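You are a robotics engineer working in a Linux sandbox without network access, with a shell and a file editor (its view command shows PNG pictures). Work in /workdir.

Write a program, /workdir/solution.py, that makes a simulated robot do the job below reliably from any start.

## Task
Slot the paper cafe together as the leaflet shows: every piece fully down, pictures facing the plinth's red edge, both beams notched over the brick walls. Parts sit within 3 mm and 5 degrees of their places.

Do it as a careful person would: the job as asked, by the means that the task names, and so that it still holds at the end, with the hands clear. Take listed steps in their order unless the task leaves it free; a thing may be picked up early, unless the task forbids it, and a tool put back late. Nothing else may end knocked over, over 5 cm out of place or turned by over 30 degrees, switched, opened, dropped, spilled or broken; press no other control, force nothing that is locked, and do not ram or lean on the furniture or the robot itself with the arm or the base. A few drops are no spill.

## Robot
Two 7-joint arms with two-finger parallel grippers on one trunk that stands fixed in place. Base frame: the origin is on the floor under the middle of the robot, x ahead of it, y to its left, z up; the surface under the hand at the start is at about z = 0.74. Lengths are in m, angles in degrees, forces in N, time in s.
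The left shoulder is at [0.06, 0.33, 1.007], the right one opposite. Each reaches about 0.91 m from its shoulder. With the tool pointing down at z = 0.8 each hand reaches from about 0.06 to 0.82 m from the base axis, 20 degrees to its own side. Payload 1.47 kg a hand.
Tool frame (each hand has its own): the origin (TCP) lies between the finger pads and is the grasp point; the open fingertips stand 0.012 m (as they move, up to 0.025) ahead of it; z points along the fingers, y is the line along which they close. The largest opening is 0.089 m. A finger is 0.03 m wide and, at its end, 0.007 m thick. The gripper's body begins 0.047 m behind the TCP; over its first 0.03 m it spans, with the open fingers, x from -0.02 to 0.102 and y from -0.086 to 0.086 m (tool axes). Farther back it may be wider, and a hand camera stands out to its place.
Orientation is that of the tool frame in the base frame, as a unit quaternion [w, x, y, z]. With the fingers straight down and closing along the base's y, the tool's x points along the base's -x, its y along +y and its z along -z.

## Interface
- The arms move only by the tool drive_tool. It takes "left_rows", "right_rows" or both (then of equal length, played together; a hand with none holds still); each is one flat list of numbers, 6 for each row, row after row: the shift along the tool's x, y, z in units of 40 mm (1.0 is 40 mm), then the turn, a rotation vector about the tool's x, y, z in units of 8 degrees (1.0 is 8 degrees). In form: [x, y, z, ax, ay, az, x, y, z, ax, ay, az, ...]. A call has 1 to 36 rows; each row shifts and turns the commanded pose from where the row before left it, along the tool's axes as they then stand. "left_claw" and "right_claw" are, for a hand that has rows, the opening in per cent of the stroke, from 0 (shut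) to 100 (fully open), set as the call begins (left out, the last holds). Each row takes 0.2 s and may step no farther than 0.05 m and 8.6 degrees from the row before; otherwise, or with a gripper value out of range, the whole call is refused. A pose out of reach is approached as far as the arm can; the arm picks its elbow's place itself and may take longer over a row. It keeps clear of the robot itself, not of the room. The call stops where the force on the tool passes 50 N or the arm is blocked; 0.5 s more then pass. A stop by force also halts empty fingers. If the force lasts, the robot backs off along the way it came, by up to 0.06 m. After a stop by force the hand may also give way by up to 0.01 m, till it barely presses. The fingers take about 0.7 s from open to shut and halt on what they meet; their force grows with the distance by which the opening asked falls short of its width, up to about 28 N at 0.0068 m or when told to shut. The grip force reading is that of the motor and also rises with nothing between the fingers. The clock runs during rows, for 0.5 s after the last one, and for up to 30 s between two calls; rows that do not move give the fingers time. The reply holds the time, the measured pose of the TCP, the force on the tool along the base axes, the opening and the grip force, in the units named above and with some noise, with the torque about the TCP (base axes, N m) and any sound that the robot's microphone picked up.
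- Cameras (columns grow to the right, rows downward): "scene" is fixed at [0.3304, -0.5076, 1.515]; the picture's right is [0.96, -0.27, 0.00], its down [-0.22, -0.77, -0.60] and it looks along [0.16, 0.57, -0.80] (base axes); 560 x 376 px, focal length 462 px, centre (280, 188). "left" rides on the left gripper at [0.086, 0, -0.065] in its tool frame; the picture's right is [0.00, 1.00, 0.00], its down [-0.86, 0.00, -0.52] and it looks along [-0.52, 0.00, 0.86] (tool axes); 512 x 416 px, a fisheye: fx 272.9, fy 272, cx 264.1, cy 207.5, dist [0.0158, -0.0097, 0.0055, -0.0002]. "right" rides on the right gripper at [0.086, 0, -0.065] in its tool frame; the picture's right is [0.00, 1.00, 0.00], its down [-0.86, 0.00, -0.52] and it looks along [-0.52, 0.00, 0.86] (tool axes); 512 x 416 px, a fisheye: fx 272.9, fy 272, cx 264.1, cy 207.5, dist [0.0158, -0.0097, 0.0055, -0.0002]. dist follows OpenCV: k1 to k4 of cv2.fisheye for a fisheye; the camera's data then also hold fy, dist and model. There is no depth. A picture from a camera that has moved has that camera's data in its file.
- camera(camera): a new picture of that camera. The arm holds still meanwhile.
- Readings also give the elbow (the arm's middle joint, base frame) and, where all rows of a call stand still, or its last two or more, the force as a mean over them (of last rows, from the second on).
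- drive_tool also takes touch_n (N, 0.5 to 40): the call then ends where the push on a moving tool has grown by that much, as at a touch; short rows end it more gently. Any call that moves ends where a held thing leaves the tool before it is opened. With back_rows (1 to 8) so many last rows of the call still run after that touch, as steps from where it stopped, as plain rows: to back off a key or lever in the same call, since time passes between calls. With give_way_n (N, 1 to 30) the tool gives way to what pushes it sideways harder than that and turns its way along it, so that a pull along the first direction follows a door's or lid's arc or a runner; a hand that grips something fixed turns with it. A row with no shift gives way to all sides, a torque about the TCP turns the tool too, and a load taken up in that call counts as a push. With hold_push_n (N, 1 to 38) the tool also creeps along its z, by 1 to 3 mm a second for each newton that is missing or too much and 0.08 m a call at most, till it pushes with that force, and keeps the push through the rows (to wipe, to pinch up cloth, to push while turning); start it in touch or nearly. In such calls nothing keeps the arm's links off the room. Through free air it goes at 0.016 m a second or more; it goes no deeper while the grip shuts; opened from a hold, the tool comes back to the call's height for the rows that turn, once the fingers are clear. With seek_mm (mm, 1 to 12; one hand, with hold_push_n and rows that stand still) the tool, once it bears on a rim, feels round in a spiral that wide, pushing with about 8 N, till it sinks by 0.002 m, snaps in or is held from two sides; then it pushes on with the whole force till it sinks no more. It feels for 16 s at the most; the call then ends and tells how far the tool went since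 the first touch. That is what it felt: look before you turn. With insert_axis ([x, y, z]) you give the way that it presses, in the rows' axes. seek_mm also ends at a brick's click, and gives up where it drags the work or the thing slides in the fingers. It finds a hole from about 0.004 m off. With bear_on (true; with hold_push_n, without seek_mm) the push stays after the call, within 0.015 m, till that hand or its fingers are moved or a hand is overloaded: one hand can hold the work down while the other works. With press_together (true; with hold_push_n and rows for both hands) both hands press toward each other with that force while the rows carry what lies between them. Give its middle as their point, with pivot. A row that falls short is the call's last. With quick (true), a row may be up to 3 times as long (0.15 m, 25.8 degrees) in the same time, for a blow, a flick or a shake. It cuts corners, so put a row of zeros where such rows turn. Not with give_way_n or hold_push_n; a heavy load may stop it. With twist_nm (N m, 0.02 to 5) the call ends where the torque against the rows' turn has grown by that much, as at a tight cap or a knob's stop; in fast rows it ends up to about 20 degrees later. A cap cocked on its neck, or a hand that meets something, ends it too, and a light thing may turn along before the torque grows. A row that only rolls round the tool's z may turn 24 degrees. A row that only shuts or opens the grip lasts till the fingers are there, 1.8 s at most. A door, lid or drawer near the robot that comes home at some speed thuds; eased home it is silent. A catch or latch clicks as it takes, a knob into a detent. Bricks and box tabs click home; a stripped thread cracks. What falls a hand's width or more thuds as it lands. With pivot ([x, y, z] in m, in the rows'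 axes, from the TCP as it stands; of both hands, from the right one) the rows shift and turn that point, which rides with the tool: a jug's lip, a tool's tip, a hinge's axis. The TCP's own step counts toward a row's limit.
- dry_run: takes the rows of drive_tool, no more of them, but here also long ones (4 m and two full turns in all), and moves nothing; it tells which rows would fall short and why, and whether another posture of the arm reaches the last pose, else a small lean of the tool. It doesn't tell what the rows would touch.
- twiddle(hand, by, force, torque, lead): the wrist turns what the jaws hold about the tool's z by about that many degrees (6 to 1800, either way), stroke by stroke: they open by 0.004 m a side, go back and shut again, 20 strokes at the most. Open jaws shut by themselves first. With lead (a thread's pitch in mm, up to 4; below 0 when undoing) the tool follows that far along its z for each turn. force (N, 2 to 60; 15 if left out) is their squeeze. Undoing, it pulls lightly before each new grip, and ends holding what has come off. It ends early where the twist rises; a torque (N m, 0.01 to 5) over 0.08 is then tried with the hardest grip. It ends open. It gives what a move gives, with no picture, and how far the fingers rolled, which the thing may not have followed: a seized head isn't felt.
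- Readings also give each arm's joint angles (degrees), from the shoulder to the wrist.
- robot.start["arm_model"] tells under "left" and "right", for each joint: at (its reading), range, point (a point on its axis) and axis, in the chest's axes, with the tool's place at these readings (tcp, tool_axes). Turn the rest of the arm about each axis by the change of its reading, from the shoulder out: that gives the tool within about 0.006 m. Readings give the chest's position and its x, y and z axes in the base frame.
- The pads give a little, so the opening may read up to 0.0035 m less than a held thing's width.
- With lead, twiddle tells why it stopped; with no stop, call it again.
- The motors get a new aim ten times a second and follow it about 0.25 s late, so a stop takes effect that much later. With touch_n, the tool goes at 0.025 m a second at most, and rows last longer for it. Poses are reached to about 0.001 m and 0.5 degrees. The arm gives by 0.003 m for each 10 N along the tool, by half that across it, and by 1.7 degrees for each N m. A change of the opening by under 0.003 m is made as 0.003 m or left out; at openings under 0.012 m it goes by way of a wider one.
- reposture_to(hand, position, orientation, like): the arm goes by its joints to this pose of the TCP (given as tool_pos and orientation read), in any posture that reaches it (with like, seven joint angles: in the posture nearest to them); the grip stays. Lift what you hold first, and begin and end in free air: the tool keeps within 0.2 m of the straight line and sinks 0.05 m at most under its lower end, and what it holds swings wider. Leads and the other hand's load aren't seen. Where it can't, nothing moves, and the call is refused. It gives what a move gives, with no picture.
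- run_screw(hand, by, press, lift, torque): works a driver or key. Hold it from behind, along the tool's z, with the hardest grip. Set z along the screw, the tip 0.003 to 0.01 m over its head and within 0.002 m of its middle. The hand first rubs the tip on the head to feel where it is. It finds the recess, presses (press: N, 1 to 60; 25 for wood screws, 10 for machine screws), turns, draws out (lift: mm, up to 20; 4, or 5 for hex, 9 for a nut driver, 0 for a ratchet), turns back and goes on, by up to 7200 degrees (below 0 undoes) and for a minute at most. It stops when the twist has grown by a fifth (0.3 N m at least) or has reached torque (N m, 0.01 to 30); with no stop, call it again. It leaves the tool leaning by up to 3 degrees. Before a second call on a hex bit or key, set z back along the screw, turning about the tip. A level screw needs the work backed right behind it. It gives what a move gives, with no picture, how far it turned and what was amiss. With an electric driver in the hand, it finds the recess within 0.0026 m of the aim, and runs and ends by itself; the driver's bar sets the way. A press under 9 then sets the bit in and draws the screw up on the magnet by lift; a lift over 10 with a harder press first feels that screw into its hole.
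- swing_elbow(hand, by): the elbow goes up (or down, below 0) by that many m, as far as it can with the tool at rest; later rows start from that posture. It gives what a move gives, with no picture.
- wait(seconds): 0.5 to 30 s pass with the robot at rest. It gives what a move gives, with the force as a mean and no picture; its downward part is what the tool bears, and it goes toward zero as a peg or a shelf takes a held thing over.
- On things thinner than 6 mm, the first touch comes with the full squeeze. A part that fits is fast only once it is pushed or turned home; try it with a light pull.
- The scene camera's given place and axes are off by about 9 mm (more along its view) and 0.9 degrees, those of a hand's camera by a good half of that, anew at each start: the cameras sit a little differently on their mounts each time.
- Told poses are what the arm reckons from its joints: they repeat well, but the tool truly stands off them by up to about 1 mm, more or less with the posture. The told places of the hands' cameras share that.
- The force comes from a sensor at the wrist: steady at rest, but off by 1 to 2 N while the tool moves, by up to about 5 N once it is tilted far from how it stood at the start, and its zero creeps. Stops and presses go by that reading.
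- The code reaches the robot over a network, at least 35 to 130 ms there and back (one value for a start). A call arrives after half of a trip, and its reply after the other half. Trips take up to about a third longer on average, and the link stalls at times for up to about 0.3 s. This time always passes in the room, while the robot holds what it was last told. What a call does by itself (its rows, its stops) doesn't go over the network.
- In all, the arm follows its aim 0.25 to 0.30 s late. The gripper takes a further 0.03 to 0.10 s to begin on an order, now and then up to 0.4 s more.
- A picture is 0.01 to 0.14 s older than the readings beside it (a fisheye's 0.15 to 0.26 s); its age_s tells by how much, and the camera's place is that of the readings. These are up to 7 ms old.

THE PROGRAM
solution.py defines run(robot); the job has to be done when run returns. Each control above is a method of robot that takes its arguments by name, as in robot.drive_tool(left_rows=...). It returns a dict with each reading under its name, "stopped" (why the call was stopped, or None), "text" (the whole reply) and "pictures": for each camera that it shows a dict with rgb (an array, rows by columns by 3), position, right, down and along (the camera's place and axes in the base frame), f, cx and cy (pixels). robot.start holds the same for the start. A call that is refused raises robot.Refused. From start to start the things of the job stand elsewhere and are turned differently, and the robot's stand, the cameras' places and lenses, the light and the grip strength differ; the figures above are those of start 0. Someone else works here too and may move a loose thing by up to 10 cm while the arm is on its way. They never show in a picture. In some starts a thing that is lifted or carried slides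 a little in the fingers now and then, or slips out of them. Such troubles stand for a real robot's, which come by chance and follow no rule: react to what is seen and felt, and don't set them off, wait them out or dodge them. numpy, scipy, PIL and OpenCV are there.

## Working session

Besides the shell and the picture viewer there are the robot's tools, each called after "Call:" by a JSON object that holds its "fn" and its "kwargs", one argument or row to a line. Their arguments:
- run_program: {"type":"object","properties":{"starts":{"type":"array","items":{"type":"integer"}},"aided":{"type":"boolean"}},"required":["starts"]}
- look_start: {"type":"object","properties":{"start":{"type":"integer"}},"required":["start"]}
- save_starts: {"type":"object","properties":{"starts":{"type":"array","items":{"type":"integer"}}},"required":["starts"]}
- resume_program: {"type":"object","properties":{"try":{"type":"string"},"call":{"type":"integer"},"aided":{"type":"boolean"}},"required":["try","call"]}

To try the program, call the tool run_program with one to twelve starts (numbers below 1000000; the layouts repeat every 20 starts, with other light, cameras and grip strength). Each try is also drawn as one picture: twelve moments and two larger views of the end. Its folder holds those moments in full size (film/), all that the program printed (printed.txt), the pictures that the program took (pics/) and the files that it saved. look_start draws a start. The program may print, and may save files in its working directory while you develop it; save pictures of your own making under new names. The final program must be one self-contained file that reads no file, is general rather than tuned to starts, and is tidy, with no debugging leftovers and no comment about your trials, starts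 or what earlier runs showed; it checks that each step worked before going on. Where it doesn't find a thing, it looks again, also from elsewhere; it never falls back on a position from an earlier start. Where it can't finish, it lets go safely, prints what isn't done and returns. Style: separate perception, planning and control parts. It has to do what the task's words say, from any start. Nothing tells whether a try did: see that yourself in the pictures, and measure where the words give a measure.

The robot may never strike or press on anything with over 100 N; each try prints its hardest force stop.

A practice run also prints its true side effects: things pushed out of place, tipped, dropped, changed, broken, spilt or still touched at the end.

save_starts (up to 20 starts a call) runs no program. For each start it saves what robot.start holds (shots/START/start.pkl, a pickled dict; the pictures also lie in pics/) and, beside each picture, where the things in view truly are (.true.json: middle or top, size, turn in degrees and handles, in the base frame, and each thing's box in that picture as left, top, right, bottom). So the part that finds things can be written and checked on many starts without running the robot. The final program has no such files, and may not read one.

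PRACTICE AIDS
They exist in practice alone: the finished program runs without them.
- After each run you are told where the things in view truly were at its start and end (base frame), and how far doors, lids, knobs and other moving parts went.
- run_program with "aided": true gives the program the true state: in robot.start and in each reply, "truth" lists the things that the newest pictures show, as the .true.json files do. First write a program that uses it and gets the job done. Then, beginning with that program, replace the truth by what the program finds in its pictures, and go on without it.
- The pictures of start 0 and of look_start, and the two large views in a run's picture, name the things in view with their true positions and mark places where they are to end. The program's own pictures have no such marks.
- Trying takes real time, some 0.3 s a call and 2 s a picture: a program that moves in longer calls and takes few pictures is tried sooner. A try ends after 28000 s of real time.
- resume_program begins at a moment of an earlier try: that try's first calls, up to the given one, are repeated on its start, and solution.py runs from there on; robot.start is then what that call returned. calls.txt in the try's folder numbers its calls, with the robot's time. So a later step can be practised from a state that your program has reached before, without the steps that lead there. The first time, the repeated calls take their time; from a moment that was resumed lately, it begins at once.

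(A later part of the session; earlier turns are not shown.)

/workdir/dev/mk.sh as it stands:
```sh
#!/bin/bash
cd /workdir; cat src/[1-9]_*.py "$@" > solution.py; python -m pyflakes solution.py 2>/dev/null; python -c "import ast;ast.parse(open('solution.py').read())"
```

```bash
cd /workdir; dev/mk.sh; cat src/1_geometry.py src/2_kit.py
```

```text
"""Slots the paper cafe together with two arms.

Lengths are in mm and angles in degrees. A pose is a 4x4 matrix; most functions also take stacks of them.
Unless named otherwise, poses are in the kit's frame: the origin is the middle of the plinth's top,
x points away from the red edge and z points up. In a piece's own frame the origin is the middle of
its foot, x points to the right of its picture, y up the picture and z out of it.

Parts: geometry, the kit, perception, planning, control, the job.
"""
import itertools
from collections import namedtuple
from contextlib import suppress
from functools import partial
from operator import attrgetter

import cv2
import numpy as np
from numpy.linalg import inv, norm
from scipy.optimize import least_squares
from scipy.spatial.transform import Rotation

RANDOM = np.random.default_rng(0)


# ---------------------------------------------------------------------------------------------
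# Geometry
# ---------------------------------------------------------------------------------------------

def vector(*parts):
    return np.stack(np.broadcast_arrays(*parts), -1).astype(float)


def unit(v):
    return v / (norm(v, axis=-1, keepdims=True) + 1e-12)


def across(v, axis):
    return v - axis * (v * axis).sum(-1, keepdims=True)


def swing_to(start, end):
    """The rotation vector that turns one direction into others."""
    return unit(np.cross(start, end)) * np.degrees(np.arccos(np.clip(end @ start, -1, 1)))[..., None]


def frame(position=(0, 0, 0), turn=(0, 0, 0)):
    """Pose from a position and a rotation vector."""
    position, turn = np.broadcast_arrays(position, turn)
    pose = np.zeros(position.shape[:-1] + (4, 4))
    matrices = Rotation.from_rotvec(np.radians(turn).reshape(-1, 3)).as_matrix()
    pose[..., :3, :3] = matrices.reshape(position.shape[:-1] + (3, 3))
    pose[..., :3, 3] = position
    pose[..., 3, 3] = 1
    return pose


def shift(x=0, y=0, z=0):
    return frame(vector(x, y, z))


def spin(x=0, y=0, z=0):
    return frame(turn=vector(x, y, z))


def nudge(six):
    return frame(six[..., :3], six[..., 3:])


def six_of(pose):
    """Position and rotation vector of a pose: the inverse of nudge."""
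    turn = Rotation.from_matrix(pose[..., :3, :3].reshape(-1, 3, 3)).as_rotvec(degrees=True)
    return np.concatenate([pose[..., :3, 3], turn.reshape(pose.shape[:-2] + (3,))], -1)


def apart(a, b):
    """Distance and angle between poses."""
    six = six_of(inv(a) @ b)
    return norm(six[..., :3], axis=-1), norm(six[..., 3:], axis=-1)


def level(pose):
    """A small move without its lift and tilt."""
    return nudge(six_of(pose) * (1, 1, 0, 0, 0, 1))


def carry(pose, points):
    return np.asarray(points) @ np.swapaxes(pose[..., :3, :3], -1, -2) + pose[..., None, :3, 3]


def combinations(*values):
    return np.array(list(itertools.product(*values)), float).T


DOWN, UP = spin(y=180), np.array([0, 0, 1.0])
COMPASS = spin(z=np.arange(0, 360, 30))[:, :3, 0]

Solid = namedtuple('Solid', 'pose half paint', defaults=[None])


def box(x, y, z, paint=None):
    """Solid that spans three ranges. Its paint is a colour or a function of points in the solid."""
    low, high = np.sort([x, y, z], axis=1).T
    return Solid(frame((low + high) / 2), (high - low) / 2, paint)


def moved(pose, solids, grown=0):
    return [Solid(pose @ solid.pose, solid.half + grown, solid.paint) for solid in solids]


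def gaps(poses, movers, obstacles, far=40):
    """Separation (pose, mover, obstacle) between boxes by their separating axes, capped at far."""
    a, half_a = poses[:, None] @ np.array([s.pose for s in movers]), np.array([s.half for s in movers])
    b, half_b = np.array([s.pose for s in obstacles]), np.array([s.half for s in obstacles])
    extent_a = (abs(a[..., :3, :3]) @ half_a[:, :, None])[..., 0]
    extent_b = (abs(b[:, :3, :3]) @ half_b[:, :, None])[..., 0]
    between = a[:, :, None, :3, 3] - b[:, :3, 3]
    result = np.minimum((abs(between) - extent_a[:, :, None] - extent_b).max(-1), far)
    n, i, j = np.nonzero(result < far)
    axes_a, axes_b = np.swapaxes(a[n, i, :3, :3], 1, 2), np.swapaxes(b[j, :3, :3], 1, 2)
    crossed = np.cross(axes_a[:, :, None], axes_b[:, None]).reshape(-1, 9, 3)
    crossed = np.where(norm(crossed, axis=-1, keepdims=True) > 1e-3, unit(crossed), axes_a[:, :1])
    axes = np.concatenate([axes_a, axes_b, crossed], 1)
    spans = (abs(axes @ between[n, i, j, :, None]) - abs(axes @ a[n, i, :3, :3]) @ half_a[i, :, None]
             - abs(axes @ b[j, :3, :3]) @ half_b[j, :, None])
    result[n, i, j] = np.minimum(spans.max((1, 2)), far)
    return result


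def strike(solid, origins, rays):
    """Where rays enter a solid: the distance (infinite for a miss) and the point in the solid's frame."""
    axes = solid.pose[:3, :3]
    start, along = (origins - solid.pose[:3, 3]) @ axes, rays @ axes + 1e-9
    middle, spread = -start / along, solid.half / abs(along)
    enter, leave = (middle - spread).max(-1), (middle + spread).min(-1)
    return np.where((enter < leave) & (enter > 0), enter, np.inf), start + enter[..., None] * along


# ---------------------------------------------------------------------------------------------
# The kit: what the pieces look like, where the leaflet puts them, and the board that holds them
# ---------------------------------------------------------------------------------------------

WHITE, GREY, BLACK, CREAM = (176, 168, 151), (146, 146, 141), (38, 36, 33), (172, 155, 116)
RED, PINK, PLUM, YELLOW, ORANGE = (140, 45, 41), (172, 98, 108), (140, 66, 82), (172, 135, 41), (135, 62, 38)
GREEN, TEAL, BLUE, SKY = (62, 99, 50), (40, 90, 82), (52, 71, 110), (122, 146, 158)
BROWN, TAN, UMBER, BRICK = (92, 55, 38), (118, 82, 46), (56, 40, 32), (140, 68, 36)
KRAFT, MAT, TILE, SAND = (160, 132, 90), (51, 67, 84), (198, 184, 154), (152, 126, 84)

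THICKNESS, TAB_DEPTH, NOTCH_DEPTH, SQUARE = 3, 12, 10, 15
LEAN = 3  # the most that a slot or a rail lets a piece lean
RAIL_TOP, BOARD_TOP, TABLE_TOP = -5, -16, -27
RAILS = [(x, side * 222, 98) for x in (-110, -45, 30, 120) for side in (1, -1)] + [(127, 0, 80)]
STANDING = spin(z=-90) @ spin(x=90)


def rect(colour, left, right, bottom, top):
    return colour, [(left, bottom), (right, bottom), (right, top), (left, top)]


def oval(colour, x, y, across, up=None):
    angles = np.radians(np.arange(0, 360, 15))
    return colour, vector(x + across * np.cos(angles), y + (up or across) * np.sin(angles))


def mug(colour, x, y):
    return colour, [(x - 4.5, y), (x + 4.5, y), (x + 3.4, y + 1.5), (x + 4.4, y + 9.5), (x - 4.4, y + 9.5),
                    (x - 3.4, y + 1.5)]


def mirrored(points):
    return [(-x, y) for x, y in points]


def symmetric(right_half):
    return right_half + mirrored(right_half[::-1])


def notch(x, mouth, floor):
    lead = (mouth + floor) / 2
    return [(x + 4.5, mouth), (x + 2, lead), (x + 2, floor), (x - 2, floor), (x - 2, lead), (x - 4.5, mouth)]


class Artwork:
    """A cutout's outline and print as a picture, and weighted samples of it for matching."""
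    SCALE = 4

    def __init__(self, tab, outline, shapes, both_sides=False):
        self.tab, self.both_sides = tab, both_sides
        self.width, self.height = 2 * max(abs(x) for x, _ in outline), max(y for _, y in outline)
        if tab:
            outline = [(1.5 - tab / 2, 0), (tab / 2 - 1.5, 0), (tab / 2, 2), (tab / 2, TAB_DEPTH), *outline,
                       (-tab / 2, TAB_DEPTH), (-tab / 2, 2)]
        size = int(self.height * self.SCALE) + 1, int(self.width * self.SCALE) + 1
        self.picture, self.mask = np.full(size + (3,), WHITE, np.uint8), np.zeros(size, np.uint8)
        for canvas, layers in ((self.picture, shapes), (self.mask, [(1, outline)])):
            for colour, points in layers:
                corners = np.round(np.add(points, (self.width / 2, 0)) * self.SCALE).astype(np.int32)
                cv2.fillPoly(canvas, [corners], colour)
        rows, columns = np.nonzero(self.mask)
        self.points = vector(columns / self.SCALE - self.width / 2, rows / self.SCALE, 0)
        self.centre, self.balance = shift(y=self.height / 2), self.points.mean(0, keepdims=True)
        faces = (-THICKNESS / 2, THICKNESS / 2)
        self.solids = [box((-self.width / 2, self.width / 2), (TAB_DEPTH * bool(tab), self.height), faces)]
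        if tab:
            self.solids.append(box((-tab / 2, tab / 2), (0, TAB_DEPTH), faces))
        self.drawn = box((-self.width / 2, self.width / 2), (0, self.height), faces, self.paint)
        self.rough, self.fine = self.swatch(140, 2.0, 0, 0), self.swatch(1300, 0.6, 3, 1.5)
        contour = cv2.findContours(self.mask, cv2.RETR_EXTERNAL, cv2.CHAIN_APPROX_NONE)[0][0][::6, 0] / self.SCALE
        self.outline = vector(contour[:, 0] - self.width / 2, contour[:, 1], 0)
        ahead = np.roll(contour, -1, 0) - np.roll(contour, 1, 0)
        self.outward = np.degrees(np.arctan2(ahead[:, 0], -ahead[:, 1]))
        self.rim = np.r_[self.outline[::len(contour) // 36], self.rough.points[::8]]

    def paint(self, points):
        rows, columns = ((points[:, 1::-1] + (self.height / 2, self.width / 2)) * self.SCALE).astype(int).T
        printed = (abs(points[:, 2]) if self.both_sides else points[:, 2]) > THICKNESS / 2 - 0.01
        colours = np.where(printed[:, None], self.picture[rows, columns], KRAFT)
        return np.where(self.mask[rows, columns, None], colours, np.nan)

    def swatch(self, count, blur, edge_bias, margin):
        """Samples that crowd round the print's edges. Those in the margin lie just outside the cutout."""
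        pad = round(margin * self.SCALE)
        mask, picture = np.pad(self.mask, pad), np.pad(self.picture, ((pad, pad), (pad, pad), (0, 0)), 'edge')
        picture = cv2.GaussianBlur(np.float32(picture), (0, 0), blur * self.SCALE)
        contrast = cv2.morphologyEx(mask * (picture.mean(-1) + 100), cv2.MORPH_GRADIENT, np.ones((7, 7)))
        rows, columns = np.nonzero(cv2.dilate(mask, np.ones((2 * pad + 1, 2 * pad + 1))))
        odds = np.cumsum(1 + edge_bias * np.minimum(contrast[rows, columns] / 60, 1))
        chosen = np.searchsorted(odds, (np.arange(count) + RANDOM.random(count)) * odds[-1] / count)
        rows, columns = rows[chosen], columns[chosen]
        front = picture[rows, columns]
        back = front if self.both_sides else np.broadcast_to(KRAFT, front.shape)
        points = vector(columns - pad, rows - pad, 0) / self.SCALE - (self.width / 2, 0, 0)
        return Swatch(points, np.float32([back, front]), mask[rows, columns] > 0, THICKNESS / 2, blur > 1)


Swatch = namedtuple('Swatch', 'points colours inside relief soft')


def chair(colour, facing):
    turned = list if facing > 0 else mirrored
    outline = [(12.3, 12), (12.6, 35), (3, 36), (-2, 40), (-2.2, 54), (-12.3, 54), (-12.3, 12)]
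    bars = [(-11, -3, 37, 52.7), (-11, -7.8, 12, 37), (7.8, 10.8, 12, 29), (-11, 12, 28.3, 34), (-8, 8, 17.8, 20.2)]
    return Artwork(16, turned(outline)[::facing], [(colour, turned(rect(colour, *bar)[1])) for bar in bars]
                   + [rect(BROWN, -3.5, 3.5, 12, 13.2)])


def brick_wall():
    courses = [(row, 12 + 8 * row) for row in range(13)]
    return Artwork(80, symmetric([(60, 12), (60, 112), *notch(40, 112, 102)]), [
        rect(CREAM, -60, 60, 12, 112),
        *(rect(BRICK, x + 0.6, x + 15.4, y + 0.4, y + 7.2) for row, y in courses
          for x in range(-64 - row % 2 * 8, 64, 16)),
        rect(WHITE, -22.2, 22.2, 37.5, 74), oval(WHITE, 0, 74, 22.2), rect(SKY, -20.2, 20.2, 39.5, 74),
        oval(SKY, 0, 74, 20.2), rect(WHITE, -0.8, 0.8, 39, 95), rect(WHITE, -21, 21, 65.8, 67.4)], True)


def cafe_pieces():
    """The pieces in the leaflet's order, each with its place on the plinth."""
    beam = [*notch(80, 0, NOTCH_DEPTH)[::-1], (91, 0), (91, 27)]
    flags = (RED, YELLOW, TEAL, PINK, RED, YELLOW, RED, PINK, TEAL, YELLOW, RED)
    blooms = ((-13.2, 33), (-4.4, 35), (4.6, 32), (13, 33.8))
    espresso = Artwork(34, symmetric([(25.5, 12), (25.5, 61), (19.5, 66), (18.5, 72)]), [
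        rect(RED, -24.4, 24.4, 12, 61.6), rect(GREY, -20, 20, 47.6, 58.6), rect(BLACK, -17, 17, 18, 44),
        rect(GREY, -20, 20, 14.6, 18), oval(WHITE, 0, 53.2, 3.7),
        *(oval(BLACK, x, 53.2, 2.2) for x in (-14, -8, 8, 14)), *(mug(WHITE, x, 18.6) for x in (-9, 8.4)),
        *(rect(GREY, x - 4.4, x + 4.4, 36.4, 44) for x in (-8.7, 8.7)),
        *(mug(YELLOW, x, 61.6) for x in (-14, -1, 12))])
    dresser = Artwork(40, symmetric([(26.5, 12), (26.5, 79)]), [
        rect(BROWN, -25.3, 25.3, 12, 77.4), rect(CREAM, -21, 21, 56.4, 73), rect(CREAM, -21, 21, 37.4, 54),
        rect(TAN, -21, -1.8, 14.6, 33.4), rect(TAN, 1.8, 21, 14.6, 33.4),
        mug(RED, -14, 56.6), mug(TEAL, 0, 56.6), mug(PINK, 13.4, 56.6),
        *(rect(UMBER, x - 4.4, x + 4.4, 37.4, 48.4) for x in (-13.5, 0.4, 13.4))])
    counter = Artwork(56, [(38, 12), (38, 34), (40, 36), (40, 41), (33, 44), (31.5, 53.5), (11, 53.5), (9, 45),
                           (2, 42), (-5, 44), (-9, 52), (-18, 59), (-27, 53), (-32, 44), (-40, 41), (-40, 36),
                           (-38, 34), (-38, 12)], [
        oval(GREY, -18.3, 40, 12, 15), rect(PINK, -26.4, -10, 41, 48), rect(GREY, 11.8, 31.2, 40, 52),
        rect(BLACK, 14.6, 28.2, 47, 50.4), rect(TEAL, -36.7, 36.7, 12, 36), rect(BROWN, -39.4, 39.4, 36, 40)])
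    plant = Artwork(14.5, symmetric([(11, 12), (13.8, 30), (12, 37), (15.5, 52), (15, 58), (6, 61), (1, 65)]), [
        (GREEN, symmetric([(4.5, 31), (10, 39), (14, 49), (14.3, 56), (9, 56), (7, 59.5), (3, 59), (1, 63.5)])),
        (ORANGE, symmetric([(9.5, 12), (11, 28), (12.3, 28), (12.3, 31.5)]))])
    table = Artwork(20, symmetric([(14.5, 12), (18.5, 19), (16.5, 39), (13, 43), (12.5, 49.5)]), [
        rect(BLACK, -13, 13, 11.6, 14), rect(BLACK, -1.7, 1.7, 14, 19), (YELLOW, symmetric([(17.2, 19), (15.5, 38)])),
        *(oval(CREAM, x, y, 1.1) for x in (-10.2, -3.4, 3.4, 10.2) for y in (24, 32)),
        rect(UMBER, -11.5, -2.5, 47, 48), rect(UMBER, 2.5, 11.5, 47, 48)])
    flowers = Artwork(28, symmetric([(19.5, 12), (19.5, 35), (17, 38.7), (4, 40)]), [
        *(oval(GREEN, x, 25.8, 4.8, 4.2) for x, _ in blooms), rect(PLUM, -18, 18, 12, 23),
        *(oval(PINK, x, y, 4.4) for x, y in blooms), *(oval(YELLOW, x, y, 1.4) for x, y in blooms)])
    chalkboard = Artwork(22, symmetric([(15.5, 12), (12, 48.5)]), [
        (BROWN, symmetric([(14.3, 12), (11, 47)])), (BLACK, symmetric([(14, 14), (11.2, 44.5)])),
        mug(WHITE, -0.7, 30.5), *(rect(GREY, -8.2, x, y, y + 1.2) for x, y in ((6, 17), (4.4, 21), (3.4, 25)))])
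    striped = Artwork(100, symmetric([(74, 12), (74, 112)]), [
        *(rect(CREAM, x, x + 4.8, 40, 112) for x in range(-75, 75, 10)), rect(TAN, -74, 74, 12, 40),
        *(rect(colour, x - size, x + size, 97 - size, 93 + size) for x in (-44, 44)
          for colour, size in ((UMBER, 13), (WHITE, 11.2))),
        rect(TEAL, -50.5, -40, 88.5, 100.5), rect(RED, 37.5, 48, 88.5, 100.5),
        oval(UMBER, 0, 96, 10), oval(WHITE, 0, 96, 8.4)])
    bunting = Artwork(0, symmetric(beam), [
        rect(SKY, -91, 91, 0, 27),
        *((colour, [(x - 6, 23.2), (x + 6, 23.2), (x, 6)]) for colour, x in zip(flags, range(-70, 71, 14)))], True)
    awning = Artwork(0, symmetric(beam + [(28.5, 27), (22, 33), (12, 36.8), (4, 38)]), [
        *(rect(RED, x, x + 9.8, 0, 27) for x in range(-95, 95, 20)), oval(UMBER, 0, 22, 29, 15)])
    bricks, tabbed, notched = brick_wall(), -TAB_DEPTH, 100 - 2 * NOTCH_DEPTH
    return [Piece(name, art, frame((x, y, z), (0, 0, yaw)) @ STANDING) for name, art, x, y, z, yaw in (
        ('espresso machine', espresso, 36, 36, tabbed, 0), ('dresser', dresser, 36, -34, tabbed, 0),
        ('pot plant', plant, 9, -52, tabbed, 0), ('counter', counter, 9, 20, tabbed, 0),
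        ('blue chair', chair(BLUE, -1), -19, -37, tabbed, 0), ('round table', table, -19, -2, tabbed, 0),
        ('red chair', chair(RED, 1), -19, 33, tabbed, 0),
        ('flower box', flowers, -52, 50, tabbed, 0), ('chalkboard', chalkboard, -52, -54, tabbed, 0),
        ('striped wall', striped, 64, 0, tabbed, 0),
        ('left brick wall', bricks, 0, 80, tabbed, 90), ('right brick wall', bricks, 0, -80, tabbed, -90),
        ('bunting beam', bunting, 40, 0, notched, 0), ('awning beam', awning, -40, 0, notched, 0))]


class Piece:
    """A cutout: its seat, its pose (None while that is unknown) and where it was last known to be."""

    def __init__(self, name, art, seat):
        self.name, self.art, self.seat = name, art, seat
        self.seats = [seat, seat @ spin(y=180)] if art.both_sides else [seat]
        self.depth = TAB_DEPTH if art.tab else 2 * NOTCH_DEPTH
        self.slot = moved(seat, [box((-art.tab / 2, art.tab / 2), (0, TAB_DEPTH + 2), (-2, 2))])[0]
        self.pose, self.last_pose, self.attempts, self.failed_grasps = None, seat, 0, []

    def lose(self, pose):
        self.pose, self.last_pose = None, pose

    def middle(self, pose):
        return (pose @ self.art.centre)[:3, 3]

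    def nearest_seat(self):
        return min(self.seats, key=lambda seat: apart(seat, self.pose)[1])

    def near_seat(self, pose, distance, angle):
        """Whether, at a pose, both ends of its foot lie within a distance and an angle of their places."""
        if pose is None:
            return False
        ends = shift(np.array([-0.5, 0.5]) * self.art.width)
        off, turned = apart(np.array(self.seats)[:, None] @ ends, pose @ ends)
        return ((off < distance) & (turned < angle)).all(-1).any()

    def in_slot(self):
        return self.near_seat(self.pose, 7, 9)

    def seated(self):
        """Fully down in its place. The lean that a slot then allows is within the job's limits."""
        return self.near_seat(self.pose, 2.2, 4.5)

    def in_rail(self):
        x, y, z = self.pose[:3, 3]
        standing = self.pose[2, 1] > 0.98 and abs(self.pose[0, 2]) > 0.98 and abs(z - BOARD_TOP) < 3
        return standing and any(abs(x - rail_x) < 5 and abs(y - rail_y) < half for rail_x, rail_y, half in RAILS)

    def upright(self):
        """Its pose without the slight lean and turn that the play of a rail or a slot allows."""
        normal, rim = self.pose[:3, 2], carry(self.pose, self.art.rim)
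        swing = swing_to(normal, max(COMPASS[::3], key=normal.dot))
        foot = rim[rim[:, 2] < rim[:, 2].min() + 1].mean(0)
        return frame(foot, swing * (norm(swing) < 9)) @ frame(-foot) @ self.pose


def kit_solids(pieces):
    """The plinth, the board with its rails and brackets, and the table."""
    def floor(points):
        light = np.floor(points[:, :2] / SQUARE).sum(-1, keepdims=True) % 2 == 0
        colours = np.where(points[:, :1] < -66, RED, np.where(light, TILE, SAND))
        colours[points[:, 2] < 7.99] = UMBER
        colours[distance_to([piece.slot for piece in pieces], points * (1, 1, 0)) < 0] = BLACK
        return colours

    solids = [box((-75, 75), (-92, 92), (BOARD_TOP, 0), floor),
              box((-140, 150), (-325, 325), (BOARD_TOP - 1, BOARD_TOP), MAT),
              box((-145, 155), (-330, 330), (TABLE_TOP, BOARD_TOP - 0.1), KRAFT)]
    for (x, y, half), side in itertools.product(RAILS, (1, -1)):
        solids.append(box((x + 2 * side, x + 8 * side), (y - half, y + half), (BOARD_TOP, RAIL_TOP), KRAFT))
    for x, y in itertools.product((1, -1), (1, -1)):
        solids.append(box((58 * x, 81 * x), (75 * y, 98 * y), (BOARD_TOP, -8), KRAFT))
    return solids


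TABLE = box((-600, 600), (-700, 700), (TABLE_TOP - 40, TABLE_TOP))
LEAFLET, = moved(frame((258, 0, TABLE_TOP), (0, 28, 0)), [box((0, 300), (-400, 400), (0, 330))])
```

```bash
cd /workdir; cat src/5_control.py
```

```text
# ---------------------------------------------------------------------------------------------
# Control: one arm's moves, each checked against its readings
# ---------------------------------------------------------------------------------------------

CLEAR_HEIGHT, ARM_ERROR = 230, np.array([0.8, 0.8, 0.8, 0.3, 0.3, 0.3])
POSTURE = [0, -30, 0, 135, 0, 70, -130]
COLUMNS = [box((-20, 140), (250 * side, 410 * side), (-300, 100)) for side in (1, -1)]  # under the shoulders


class Setback(Exception):
    """A step did not work. What is known of the scene has been updated, and the job can go on."""


class Shortfall(Setback):
    """An arm met nothing, but did not get where it was sent."""


class Brush(Setback):
    """Empty fingers lost touch with something, which the robot takes for a dropped load."""


class Arm:
    """An arm with its hand and camera. Poses are in the kit's frame, as this arm's own camera finds it."""

    def __init__(self, robot, name, readings):
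        self.robot, self.name, self.readings = robot, name, readings
        self.side = 1 if name == 'left' else -1
        self.other, self.held, self.grip, self.width, self.tries = None, None, None, 0, 0
        self.kit, self.chest = np.eye(4), frame(np.multiply(readings['chest position'], 1000))
        self.mount = inv(self.measured()) @ View(robot.start['pictures'][name]).told
        self.take_bearings()

    def read(self, key):
        return np.array(self.readings[f'{self.name}_{key}'], float)

    def measured(self):
        turn = Rotation.from_quat(np.roll(self.read('orientation'), -1)).as_rotvec(degrees=True)
        return frame(1000 * self.read('tool_pos'), turn)

    def take_bearings(self):
        """Rows count from the commanded pose, which isn't told: aim is an estimate of it, doubt its variance."""
        self.aim, self.doubt = self.measured(), 1.0

    def follow_kit(self, seen):
        """Takes over a sighting of the kit. What this arm's own errors can't explain holds for the other arm too."""
        change = six_of(seen) * (1, 1, 1, 0, 0, 1)
        excess = (change - np.clip(change, -ARM_ERROR, ARM_ERROR)) * (1, 1, 0, 0, 0, 1)
        self.kit, self.other.kit = self.kit @ nudge(change), self.other.kit @ nudge(excess)

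    @property
    def pose(self):
        return inv(self.kit) @ self.measured()

    @property
    def gap(self):
        return 1000 * float(self.read('finger_gap'))

    @property
    def load(self):
        """The pose of the piece in the hand."""
        return self.pose @ inv(self.grip)

    @property
    def pinching(self):
        """Whether the piece in the hand is held by its edges."""
        return self.width > 2 * THICKNESS

    @property
    def shoulder(self):
        return (inv(self.kit) @ self.chest @ shift(60, 330 * self.side))[:3, 3]

    @property
    def home(self):
        return inv(self.kit) @ self.chest @ frame((310, 370 * self.side, 30), (0, 0, 30 * self.side)) @ DOWN

    @property
    def columns(self):
        return moved(inv(self.kit) @ self.chest, COLUMNS)

    def rows(self, waypoints, step, turn=8.3, pause=1):
        at, rows = inv(self.kit) @ self.aim, []
        for leg in glide(self.shoulder, [at, *waypoints], step, turn):
            steps = six_of(inv(np.concatenate([at[None], leg[:-1]])) @ leg) / (40, 40, 40, 8, 8, 8)
            rows, at = [*rows, *steps, *np.zeros((pause, 6))], leg[-1]
        return rows

    def can_follow(self, waypoints):
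        try:
            reply = self.robot.dry_run(**{f'{self.name}_rows': np.ravel(self.rows(waypoints, 150, 40, 0)).tolist()})
        except self.robot.Refused:
            return False
        return 'fall short' not in reply['text']

    def play(self, rows, gap=None, touch=None):
        """Plays rows. Returns whether they ended at a touch; raises Setback at any other stop that matters."""
        claw = None if gap is None else min(100 * gap / FULL_GAP, 100)
        options = {key: value for key, value in ((f'{self.name}_claw', claw), ('touch_n', touch)) if value is not None}
        for first in range(0, len(rows), 36):
            options[f'{self.name}_rows'] = np.ravel(rows[first:first + 36]).tolist()
            before = self.gap
            self.readings.update(self.robot.drive_tool(**options))
            stopped = self.readings['stopped'] or ''
            if stopped:
                self.take_bearings()
            if self.held and (self.gap < max(1.2, before - 6) or 'left the tool' in stopped):
                self.check_load()
            if 'left the tool' in stopped:
                raise Brush(f'the {self.name} fingers brushed something')
            if stopped and not (touch and 'was asked' in stopped):
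                raise Setback(f'the {self.name} arm was stopped: {stopped}')
            if stopped:
                return True
        return False

    def check_load(self):
        """Lets the fingers settle after they have lost their hold, and tells what has become of the piece."""
        self.readings.update(self.robot.wait(seconds=0.7))
        self.take_bearings()
        if self.gap > 1.8:
            raise Setback('it has turned in the fingers')
        self.held.lose(self.load)
        self.held = None
        raise Setback('it slipped out of the fingers')

    def drive(self, waypoints, step=45, gap=None, touch=None, pressing=False):
        """Goes through waypoints and makes sure that it has arrived. Returns whether it stopped at a touch."""
        if self.play(self.rows(waypoints, step, pause=0 if touch else 1), gap, touch):
            return True
        goal, before = self.kit @ waypoints[-1], self.aim
        distance, angle = apart(goal, self.measured())
        self.aim = goal
        if distance > (8 if pressing else 3) or angle > 3:
            self.take_bearings()
            raise Shortfall(f'the {self.name} arm fell short of its goal')
        if not pressing:
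            self.doubt += (apart(before, goal)[0] / 150) ** 2
            trust = self.doubt / (self.doubt + 1)
            self.aim = goal @ nudge(trust * six_of(inv(goal) @ self.measured()))
            self.doubt *= 1 - trust
        return False

    def step_by(self, offset, step, **options):
        return self.drive([frame(offset) @ inv(self.kit) @ self.aim], step, **options)

    def set_gap(self, gap):
        try:
            self.play(np.zeros((4, 6)), gap)
        except Brush:
            self.play(np.zeros((3, 6)), gap)

    def close_in(self, tool, grasp):
        """Brings the open fingers round a piece, gently. Returns whether they got there."""
        if grasp.width > THICKNESS:
            return self.feel_down(tool, grasp)
        if grasp.pitch:
            return self.scoop_up(tool, grasp)
        return not self.drive([tool], 5, touch=6) or apart(tool, self.pose)[0] < max(2, grasp.bite / 3)

    def feel_down(self, tool, grasp):
        """Sets the fingertips beside a flat piece, so that they just skim what it lies on as they shut."""
        advance = fingertip(max(grasp.width, min(grasp.gap, FORWARD_GAP))) - fingertip(grasp.gap)
        path = tool @ shift(z=np.array([-5, advance + 3]))
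        if self.drive(list(path), (4, 1.3), touch=4, pressing=True) and advance > 1.2:
            self.step_by((0.7 - advance) * tool[:3, 2], 2, pressing=True)
        return (inv(tool) @ self.pose)[2, 3] > -grasp.bite - 1.5

    def push(self, tool, step):
        """Sets the shut fingertips down beside a piece, just clear of what it lies on, and pushes it along."""
        touched = self.drive(list(shift(z=np.array([5, -2.5])) @ tool), (5, 1.3), touch=3, pressing=True)
        self.step_by((0, 0, 0.8 if touched else 2), 2, pressing=True)
        self.step_by(step, 3, touch=4, pressing=True)
        self.drive([frame(-PUSH_GAP * unit(step)) @ self.pose, shift(z=HOVER) @ self.pose], 10)

    def scoop_up(self, tool, grasp):
        """Slides one finger under an edge, clamps the edge, and tips the piece up until it lies along the fingers."""
        entry = approach(tool, grasp)[1]
        if self.drive([entry], 2, touch=4, pressing=True):
            if apart(entry, self.pose)[0] > 4:
                return False
            self.step_by(-tool[:3, 2], 2, pressing=True)
        self.drive([self.pose @ along_piece(grasp, grasp.bite + 8)], 2, touch=4, pressing=True)
        self.set_gap(0)
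        if self.gap < 1.8:
            return False
        self.drive(list(scoop(self.pose, grasp)), 6)
        return True

    def close_on(self, piece, grip, width):
        self.set_gap(0)
        if not max(1.8, width - 6) < self.gap < 1.06 * width + 2:
            return False
        self.held, self.grip, self.width, self.tries, piece.pose = piece, grip, self.gap, 0, None
        return True

    def release(self, gap):
        self.held = None
        self.set_gap(gap)

    def wound_up(self):
        return (abs(self.read('joint angles') - POSTURE)[[0, 2, 4]] > 50).any()

    def rise(self):
        """Goes straight up until it is clear of all that stands on the table."""
        self.play(self.rows([shift(z=max(CLEAR_HEIGHT - self.pose[2, 3], 0)) @ self.pose], 15))
        self.take_bearings()
        if self.pose[2, 3] < CLEAR_HEIGHT - 40:
            raise Setback(f'the {self.name} arm cannot rise')

    def unfold(self):
        """Goes home by its joints, into the elbow-up posture that the planner assumes, if the robot finds a way."""
        home = self.kit @ self.home
        with suppress(self.robot.Refused):
            self.readings.update(self.robot.reposture_to(
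                hand=self.name, position=(home[:3, 3] / 1000).tolist(), like=POSTURE,
                orientation=np.roll(Rotation.from_matrix(home[:3, :3]).as_quat(), 1).tolist()))
            self.take_bearings()

    def view(self):
        view = View(self.robot.camera(camera=self.name)['pictures'][self.name])
        view.pose = self.pose @ self.mount
        return view

    def lower(self, seat, path, step, touch):
        """Takes the held piece through poses relative to its seat, until it touches. Returns where its foot is."""
        self.drive(list(seat @ np.array(path) @ self.grip), step, touch=touch, pressing=True)
        return (inv(seat) @ self.load)[:3, 3]

    def insert(self, seat):
        """Feels the held piece's tab into its slot. Returns whether it has gone down."""
        misses = []
        for _ in range(5):
            along, over = next_poke(misses)
            above, inside, beyond = shift(along, np.array([TAB_DEPTH + 4, 6, -5]), over)
            if misses:
                self.drive([seat @ above @ self.grip], 10)
            foot = self.lower(seat, [above, inside, beyond], (5, 1.3, 2), 4.5)
            if 2 < foot[1] < TAB_DEPTH - 3:
                foot = self.lower(seat, [beyond], 1.3, 7)
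            if not 4.5 < foot[1] < TAB_DEPTH + 3:
                return -3.5 < foot[1] < 4.5
            misses.append(foot[[0, 2]])
        return False

    def straddle(self, seat, tops):
        """Notches the held beam over two walls whose tops stand off along it. The first wall is caught with the
        beam tilted and drawn into line with the second; then both are stood upright. Returns whether it is down."""
        (first, second), tilt = tops, spin(z=-3)
        path = [shift(first, 2 * NOTCH_DEPTH + 7) @ tilt, shift(first, 8.5) @ tilt, shift(second, 8.5) @ tilt,
                shift(second, 4), shift(0, 3), shift(0, -5)]
        foot = self.lower(seat, path, (5, 2, 2, 1.3, 1.5, 1.5), 3.5)
        if 2 < foot[1] < 4.5 or abs(foot[0]) > 1 and foot[1] < 4.5:
            foot = self.lower(seat, [shift(0, foot[1]), path[-1]], 1.3, 6)
        return -3.5 < foot[1] < 4.5
```

```bash
cd /workdir; sed -n 1,280p src/6_job.py
```

```text
# ---------------------------------------------------------------------------------------------
# The job
# ---------------------------------------------------------------------------------------------

ATTEMPTS, TRIES = 45, 3  # steps in all for one piece; tries of one kind from one place or with one hold
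FRONT = unit(np.array([-1, 0, 0.85]))
PLINTH_PLAY, CAMERA_PLAY = np.array([2, 2, 1, 0.2, 0.2, 0.3]), np.array([8, 8, 8, 1.5, 1.5, 1.5])
CALIBRATION_POSES = [  # x, y, z, yaw and pitch of the left tool; the right one's are their mirror image
    (-70, 90, 130, 10, -20), (10, 0, 150, 25, 0), (-90, 10, 120, 85, 0), (20, 20, 120, 95, 0),
    (-20, 60, 100, 110, 22), (-30, -20, 120, 135, -18), (-30, 90, 130, 170, 0), (-10, 0, 120, 200, 15)]


def face_sides(art, pose):
    """Directions to look at a piece from: before its print, somewhat from above and from the robot's side."""
    normals = [pose[:3, 2], -pose[:3, 2]] if art.both_sides else [pose[:3, 2]]
    return unit(np.array(normals) + (-0.25, 0, 0.7))


class Builder:
    def __init__(self, robot):
        self.robot, self.scene = robot, Scene()
        self.planner, self.kit_swatch = Planner(self.scene), kit_swatch(self.scene.kit)
        readings = dict(robot.start)
        self.arms = left, right = Arm(robot, 'left', readings), Arm(robot, 'right', readings)
        left.other, right.other = right, left

    # Getting about

    def travel(self, arm, goal, gap=None):
        """Takes a free way to a goal. Fingers open widely only once they are there."""
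        on_the_way = arm.gap if gap is None or gap > arm.gap + 8 else gap
        for way in itertools.islice(self.planner.routes(arm, goal, on_the_way), 5):
            if arm.can_follow(way):
                try:
                    arm.drive(way, 30 if arm.held else 45, gap if on_the_way == gap else None)
                except Shortfall:
                    return False
                if gap not in (None, on_the_way):
                    arm.set_gap(gap)
                return True
        return False

    def go(self, arm, goal, gap=None):
        if not self.travel(arm, goal, gap):
            self.park(arm)
            if not self.travel(arm, goal, gap):
                raise Setback(f'the {arm.name} arm finds no free way')

    def park(self, arm, make_room=True):
        """Takes an arm home, and unwinds it if its joints have drifted."""
        if apart(arm.pose, arm.home)[0] > 20 and not self.travel(arm, arm.home):
            if make_room:
                self.park(arm.other, False)
            if not self.travel(arm, arm.home):
                arm.rise()
                arm.unfold()
        if arm.wound_up():
            arm.unfold()

    # Looking

    def look(self, arm, sought=None):
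        """A picture, set against the scene without the sought piece. It also keeps track of the plinth."""
        view = arm.view()
        kit = fit_plinth(view, np.eye(4), PLINTH_PLAY, 3)
        if kit is not None:
            view.pose = inv(kit) @ view.pose
            arm.follow_kit(kit)
        view.hands = [solid for each in self.arms for solid in moved(each.pose, hand_solids(each.gap), 1.5)]
        view.expect(self.scene.drawn(sought))
        return view

    def aim_camera(self, arm, sought, points, faces, distance, gap=FULL_GAP, near=None, earlier=()):
        """Moves the camera to where it sees the points well. The other arm gives way, unless its load is sought."""
        cameras, gap = [view.pose[:3, 3] for view in earlier], None if arm.held else gap
        for _ in range(2):
            for goal in self.planner.viewpoints(arm, points, faces, distance, gap or arm.gap, near, cameras, sought):
                if sum(apart(goal, arm.pose)) < 0.1 and arm.gap > (gap or 0) - 3 or self.travel(arm, goal, gap):
                    return
            if sought not in (None, arm.other.held):
                self.park(arm.other, False)
            self.park(arm, False)
        raise Setback(f'the {arm.name} camera finds no place to look from')

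    def observe(self, arm, sought, *where, **options):
        self.aim_camera(arm, sought, *where, **options)
        view = self.look(arm, sought)
        loose = [(each.load, each.held) for each in self.arms if each.held]
        loose += [(sought.last_pose if sought.pose is None else sought.pose, sought)] if sought else []
        if view.misfit([solid for pose, piece in loose for solid in moved(pose, piece.art.solids, 8)]) > 0.15:
            self.relocate(arm)
        return view

    def relocate(self, arm):
        """Looks at the whole board from high over the red edge, in case it has been moved."""
        views, points = [], vector(*combinations((-110, -60, 0), (-180, -60, 0, 60, 180)), 1)
        while len(views) < 3:
            self.aim_camera(arm, None, points, [FRONT], (300, 380), earlier=views)
            views.append(arm.view())
            rough = find_kit(self.kit_swatch, views, np.eye(4), 130, 25)
            kit = fit_plinth(views[-1], level(rough.pose), 2 * PLINTH_PLAY, 5)
            if kit is not None and rough.sure(0):
                arm.follow_kit(level(kit))
                if apart(kit, np.eye(4))[0] < 3:
                    return
                raise Setback('the board has been moved')

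    def observe_piece(self, arm, piece, pose, nearest=150, **options):
        nearest = max(nearest, 1.2 * piece.art.width)
        faces = options.pop('faces', face_sides(piece.art, pose))
        points = carry(pose, piece.art.rough.points[::2])
        if piece is arm.other.held:
            points = points[distance_to(moved(arm.other.pose, hand_solids(0), 2), points) > 0]
        else:
            points = points[np.argsort(points[:, 2])[len(points) // 3:]]
        return self.observe(arm, piece, points, faces, (nearest, nearest + 100), **options)

    def locate_kit(self):
        """Finds the kit roughly, in the first pictures or else from other lookouts."""
        def pictures():
            yield from self.robot.start['pictures'].values()
            yield self.robot.camera(camera='scene')['pictures']['scene']
            for arm, ahead in itertools.product(self.arms, (0, 150)):
                arm.drive([shift(ahead, -arm.side * 200, 30) @ arm.home @ spin(y=-15, z=arm.side * 25)])
                yield self.robot.camera(camera=arm.name)['pictures'][arm.name]
                arm.drive([arm.home])

        table = frame((500, 0, 740 - TABLE_TOP))
        for picture in pictures():
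            found = find_kit(self.kit_swatch, [View(picture)], table, 260, 180)
            if found.sure(0):
                for arm in self.arms:
                    arm.kit = found.pose
                return
        raise Setback('the plinth is nowhere to be seen')

    def calibrate(self, arm):
        """Learns from views of the plinth how the camera sits on the hand, and where the kit is."""
        sightings, told = [], arm.mount
        for higher, (x, y, z, yaw, pitch) in itertools.product((0, 30), CALIBRATION_POSES):
            if higher and len(sightings) >= 7:
                break
            goal = frame((x, arm.side * y, z + higher), (0, 0, arm.side * yaw)) @ spin(y=pitch) @ DOWN
            if not self.travel(arm, within_reach(arm.shoulder, goal), RELEASE_GAP):
                continue
            view = arm.view()
            rough = find_kit(self.kit_swatch, [view], np.eye(4), *((8, 1) if sightings else (130, 25)))
            kit = fit_plinth(view, rough.pose, CAMERA_PLAY, 5)
            if kit is not None and rough.sure(0):
                view.pose = inv(kit) @ view.pose
                sightings.append((arm.measured(), inv(view.pose)))
                arm.mount, arm.kit = calibrate(told, arm.kit @ level(kit), sightings)
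        if len(sightings) < 5:
            raise Setback(f'the {arm.name} camera does not see the plinth well enough')

    def survey(self):
        """Finds the pieces in the rails, and any others wherever they are."""
        for arm in self.arms:
            self.park(arm.other)
            self.calibrate(arm)
            arm.other.kit = arm.other.kit if arm.side < 0 else arm.kit
        views = []
        while len(views) < 8 and self.scene.missing():
            for arm in self.arms[::-1]:
                self.park(arm.other)
                for ahead in (True, False):
                    rails = [(x, y, half) for x, y, half in RAILS if y * arm.side >= 0 and (x > 0) == ahead]
                    points = np.concatenate([vector(x, y + np.linspace(-half, half, 9), 10) for x, y, half in rails])
                    views.append(self.observe(arm, None, points, [FRONT], (220, 300), earlier=views[:-3]))
            self.identify(views)
        for piece in self.scene.missing():
            self.attempt(self.search, piece)
        self.scene.unsurveyed = []

    def identify(self, views):
        """Tells which piece stands where in the rails, the largest first."""
        for piece in sorted(self.scene.missing(), key=lambda piece: -len(piece.art.points)):
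            found = find_in_rails(piece.art, views, moved(np.eye(4), self.scene.piece_solids(), 2))
            if found.sure():
                piece.pose = found.pose
        left, right = self.brick_walls()
        if left.pose is not None and right.pose is not None and left.pose[1, 3] < right.pose[1, 3]:
            left.pose, right.pose = right.pose, left.pose

    def brick_walls(self):
        return [piece for piece in self.scene.pieces if 'brick' in piece.name]

    def under_beam(self, piece):
        """Whether a piece is a wall that cannot be lifted without pulling a beam off."""
        beams = [each for each in self.scene.pieces if not each.art.tab and each.near_seat(each.pose, 20, 20)]
        return bool(beams) and piece in self.brick_walls() and piece.near_seat(piece.pose, 15, 15)

    def search(self, piece):
        """Looks for a piece that may lie anyhow: where it was last known, then all over the board."""
        known, last = self.scene.unsurveyed, piece.middle(piece.last_pose) * (1, 1, 0)
        patches = sorted(vector(*combinations((-70, 100), (-250, 0, 250)), 0), key=lambda patch: norm(patch - last))
        keep_out = box((-110, 110), (-110, 110), (0, min(max(piece.art.width, piece.art.height), 125)))
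        try:
            for around in (last, *patches):
                self.scene.unsurveyed = known + moved(frame(around), [keep_out])
                self.search_patch(piece, around, -0.05 if around is last else 0.05)
                if piece.pose is not None:
                    return
        finally:
            self.scene.unsurveyed = known
        piece.attempts += ATTEMPTS // 3
        raise Setback('it is nowhere to be seen')

    def search_patch(self, piece, around, least_gain):
        """Looks at a patch from all sides, then closely at what may be the piece or another one that is missing."""
        arm, views = min(self.free_arms(), key=lambda arm: norm(arm.shoulder - around)), []
        self.park(arm.other)
        for size, nearest, sides in ((30, 180, [FRONT]), *3 * [(70, 230, unit(COMPASS + 0.85 * UP))]):
            area = around + vector(*combinations((-size, 0, size), (-size, 0, size)), 10)
            views.append(self.observe(arm, piece, area, sides, (nearest, nearest + 80), earlier=views))
        self.recheck(views, around)
        while piece.pose is None:
            hint = self.find(piece, views, around, 130, piece.last_pose)
            if hint.gain < least_gain:
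                return
            faces, wide = unit(np.array([hint.pose[:3, 2], -hint.pose[:3, 2]]) + 0.5 * UP), len(views)
            for _ in range(2):
                views.append(self.observe_piece(arm, piece, hint.pose, faces=faces, earlier=views[wide:]))
            rivals = [each for each in self.scene.missing() if each.art is not piece.art and each is not arm.other.held]
            sightings = {each: self.find(each, views, piece.middle(hint.pose), 60, hint.pose)
                         for each in (piece, *rivals)}
            best = max(sightings, key=lambda each: sightings[each].gain)
            if not sightings[best].sure(0.6):
                return
            best.pose = sightings[best].pose

    def find(self, piece, views, around, radius, hint):
        """Sights a piece at rest in any pose, in those parts of some views where its background is known."""
        for view in views:
            view.expect(self.scene.drawn())
            view.depth *= view.familiar
        slots = [each.slot for each in self.scene.pieces if each.art.tab]
        supports = moved(np.eye(4), self.scene.solids(), -0.3)
        return find_anywhere(piece.art, views, supports, slots, around, radius, [hint, piece.seat])

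    def recheck(self, views, around):
        """Gives up the poses of those pieces near a place that the views show to be gone."""
        for piece in self.scene.others(None):
            if norm(piece.middle(piece.pose)[:2] - around[:2]) < 150:
                for view in views:
                    view.expect(self.scene.drawn(piece))
                if vacant(piece.art, piece.pose, views):
                    if not find_near(piece.art, views, piece.pose, (3, 0, 1, 2 * LEAN, 0, 0)).sure():
                        piece.lose(piece.pose)

    def measure_grip(self, arm, near=None):
        """Has the other camera see how the piece lies in the hand: it may have slid down."""
        piece, pose, own = arm.held, arm.load, self.look(arm)
        faces = face_sides(piece.art, pose) if near is None else np.array([pose[:3, 2], -pose[:3, 2]])
        views = [own] if arm.pinching else []
        for widened in (1, 1, 1, 3, 3):
            views.append(self.observe_piece(arm.other, piece, shift(z=-5) @ arm.load, 170, faces=faces, near=near,
                                            earlier=views[arm.pinching:][-2:]))
            if self.fit_grip(arm, views, widened):
                return
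        self.set_down(arm)
        raise Setback('it cannot be made out in the hand')

    @staticmethod
    def fit_grip(arm, views, widened):
        """A piece that is held by its faces can slide down. One that is pinched by its edges can shift any way
        and, which is considered only in a widened search, swing."""
        pads = arm.grip @ shift(z=fingertip(arm.width) - 5)
        pads[2, 3] = 0
        if arm.pinching:
            swings = np.arange(0, 360 if widened > 1 else 1, 20)
            guesses, doubt, slack = arm.load @ pads @ spin(y=swings) @ inv(pads), (6, 6, 5, 6, 6, 6), 2
        else:
            slides = np.arange(0, 30, 4)[:, None] * across(-UP, arm.load[:3, 2])
            guesses, doubt, slack = frame(slides) @ arm.load, (4, 4, 0, 0, 0, 6), 4
        found = find_near(arm.held.art, views, guesses, widened * np.array(doubt), frame(pads[:3, 3]), slack)
        if sure := found.sure(0.05, max(0.6 - 0.07 * len(views), 0.39)):
            arm.grip = inv(found.pose) @ arm.pose
```

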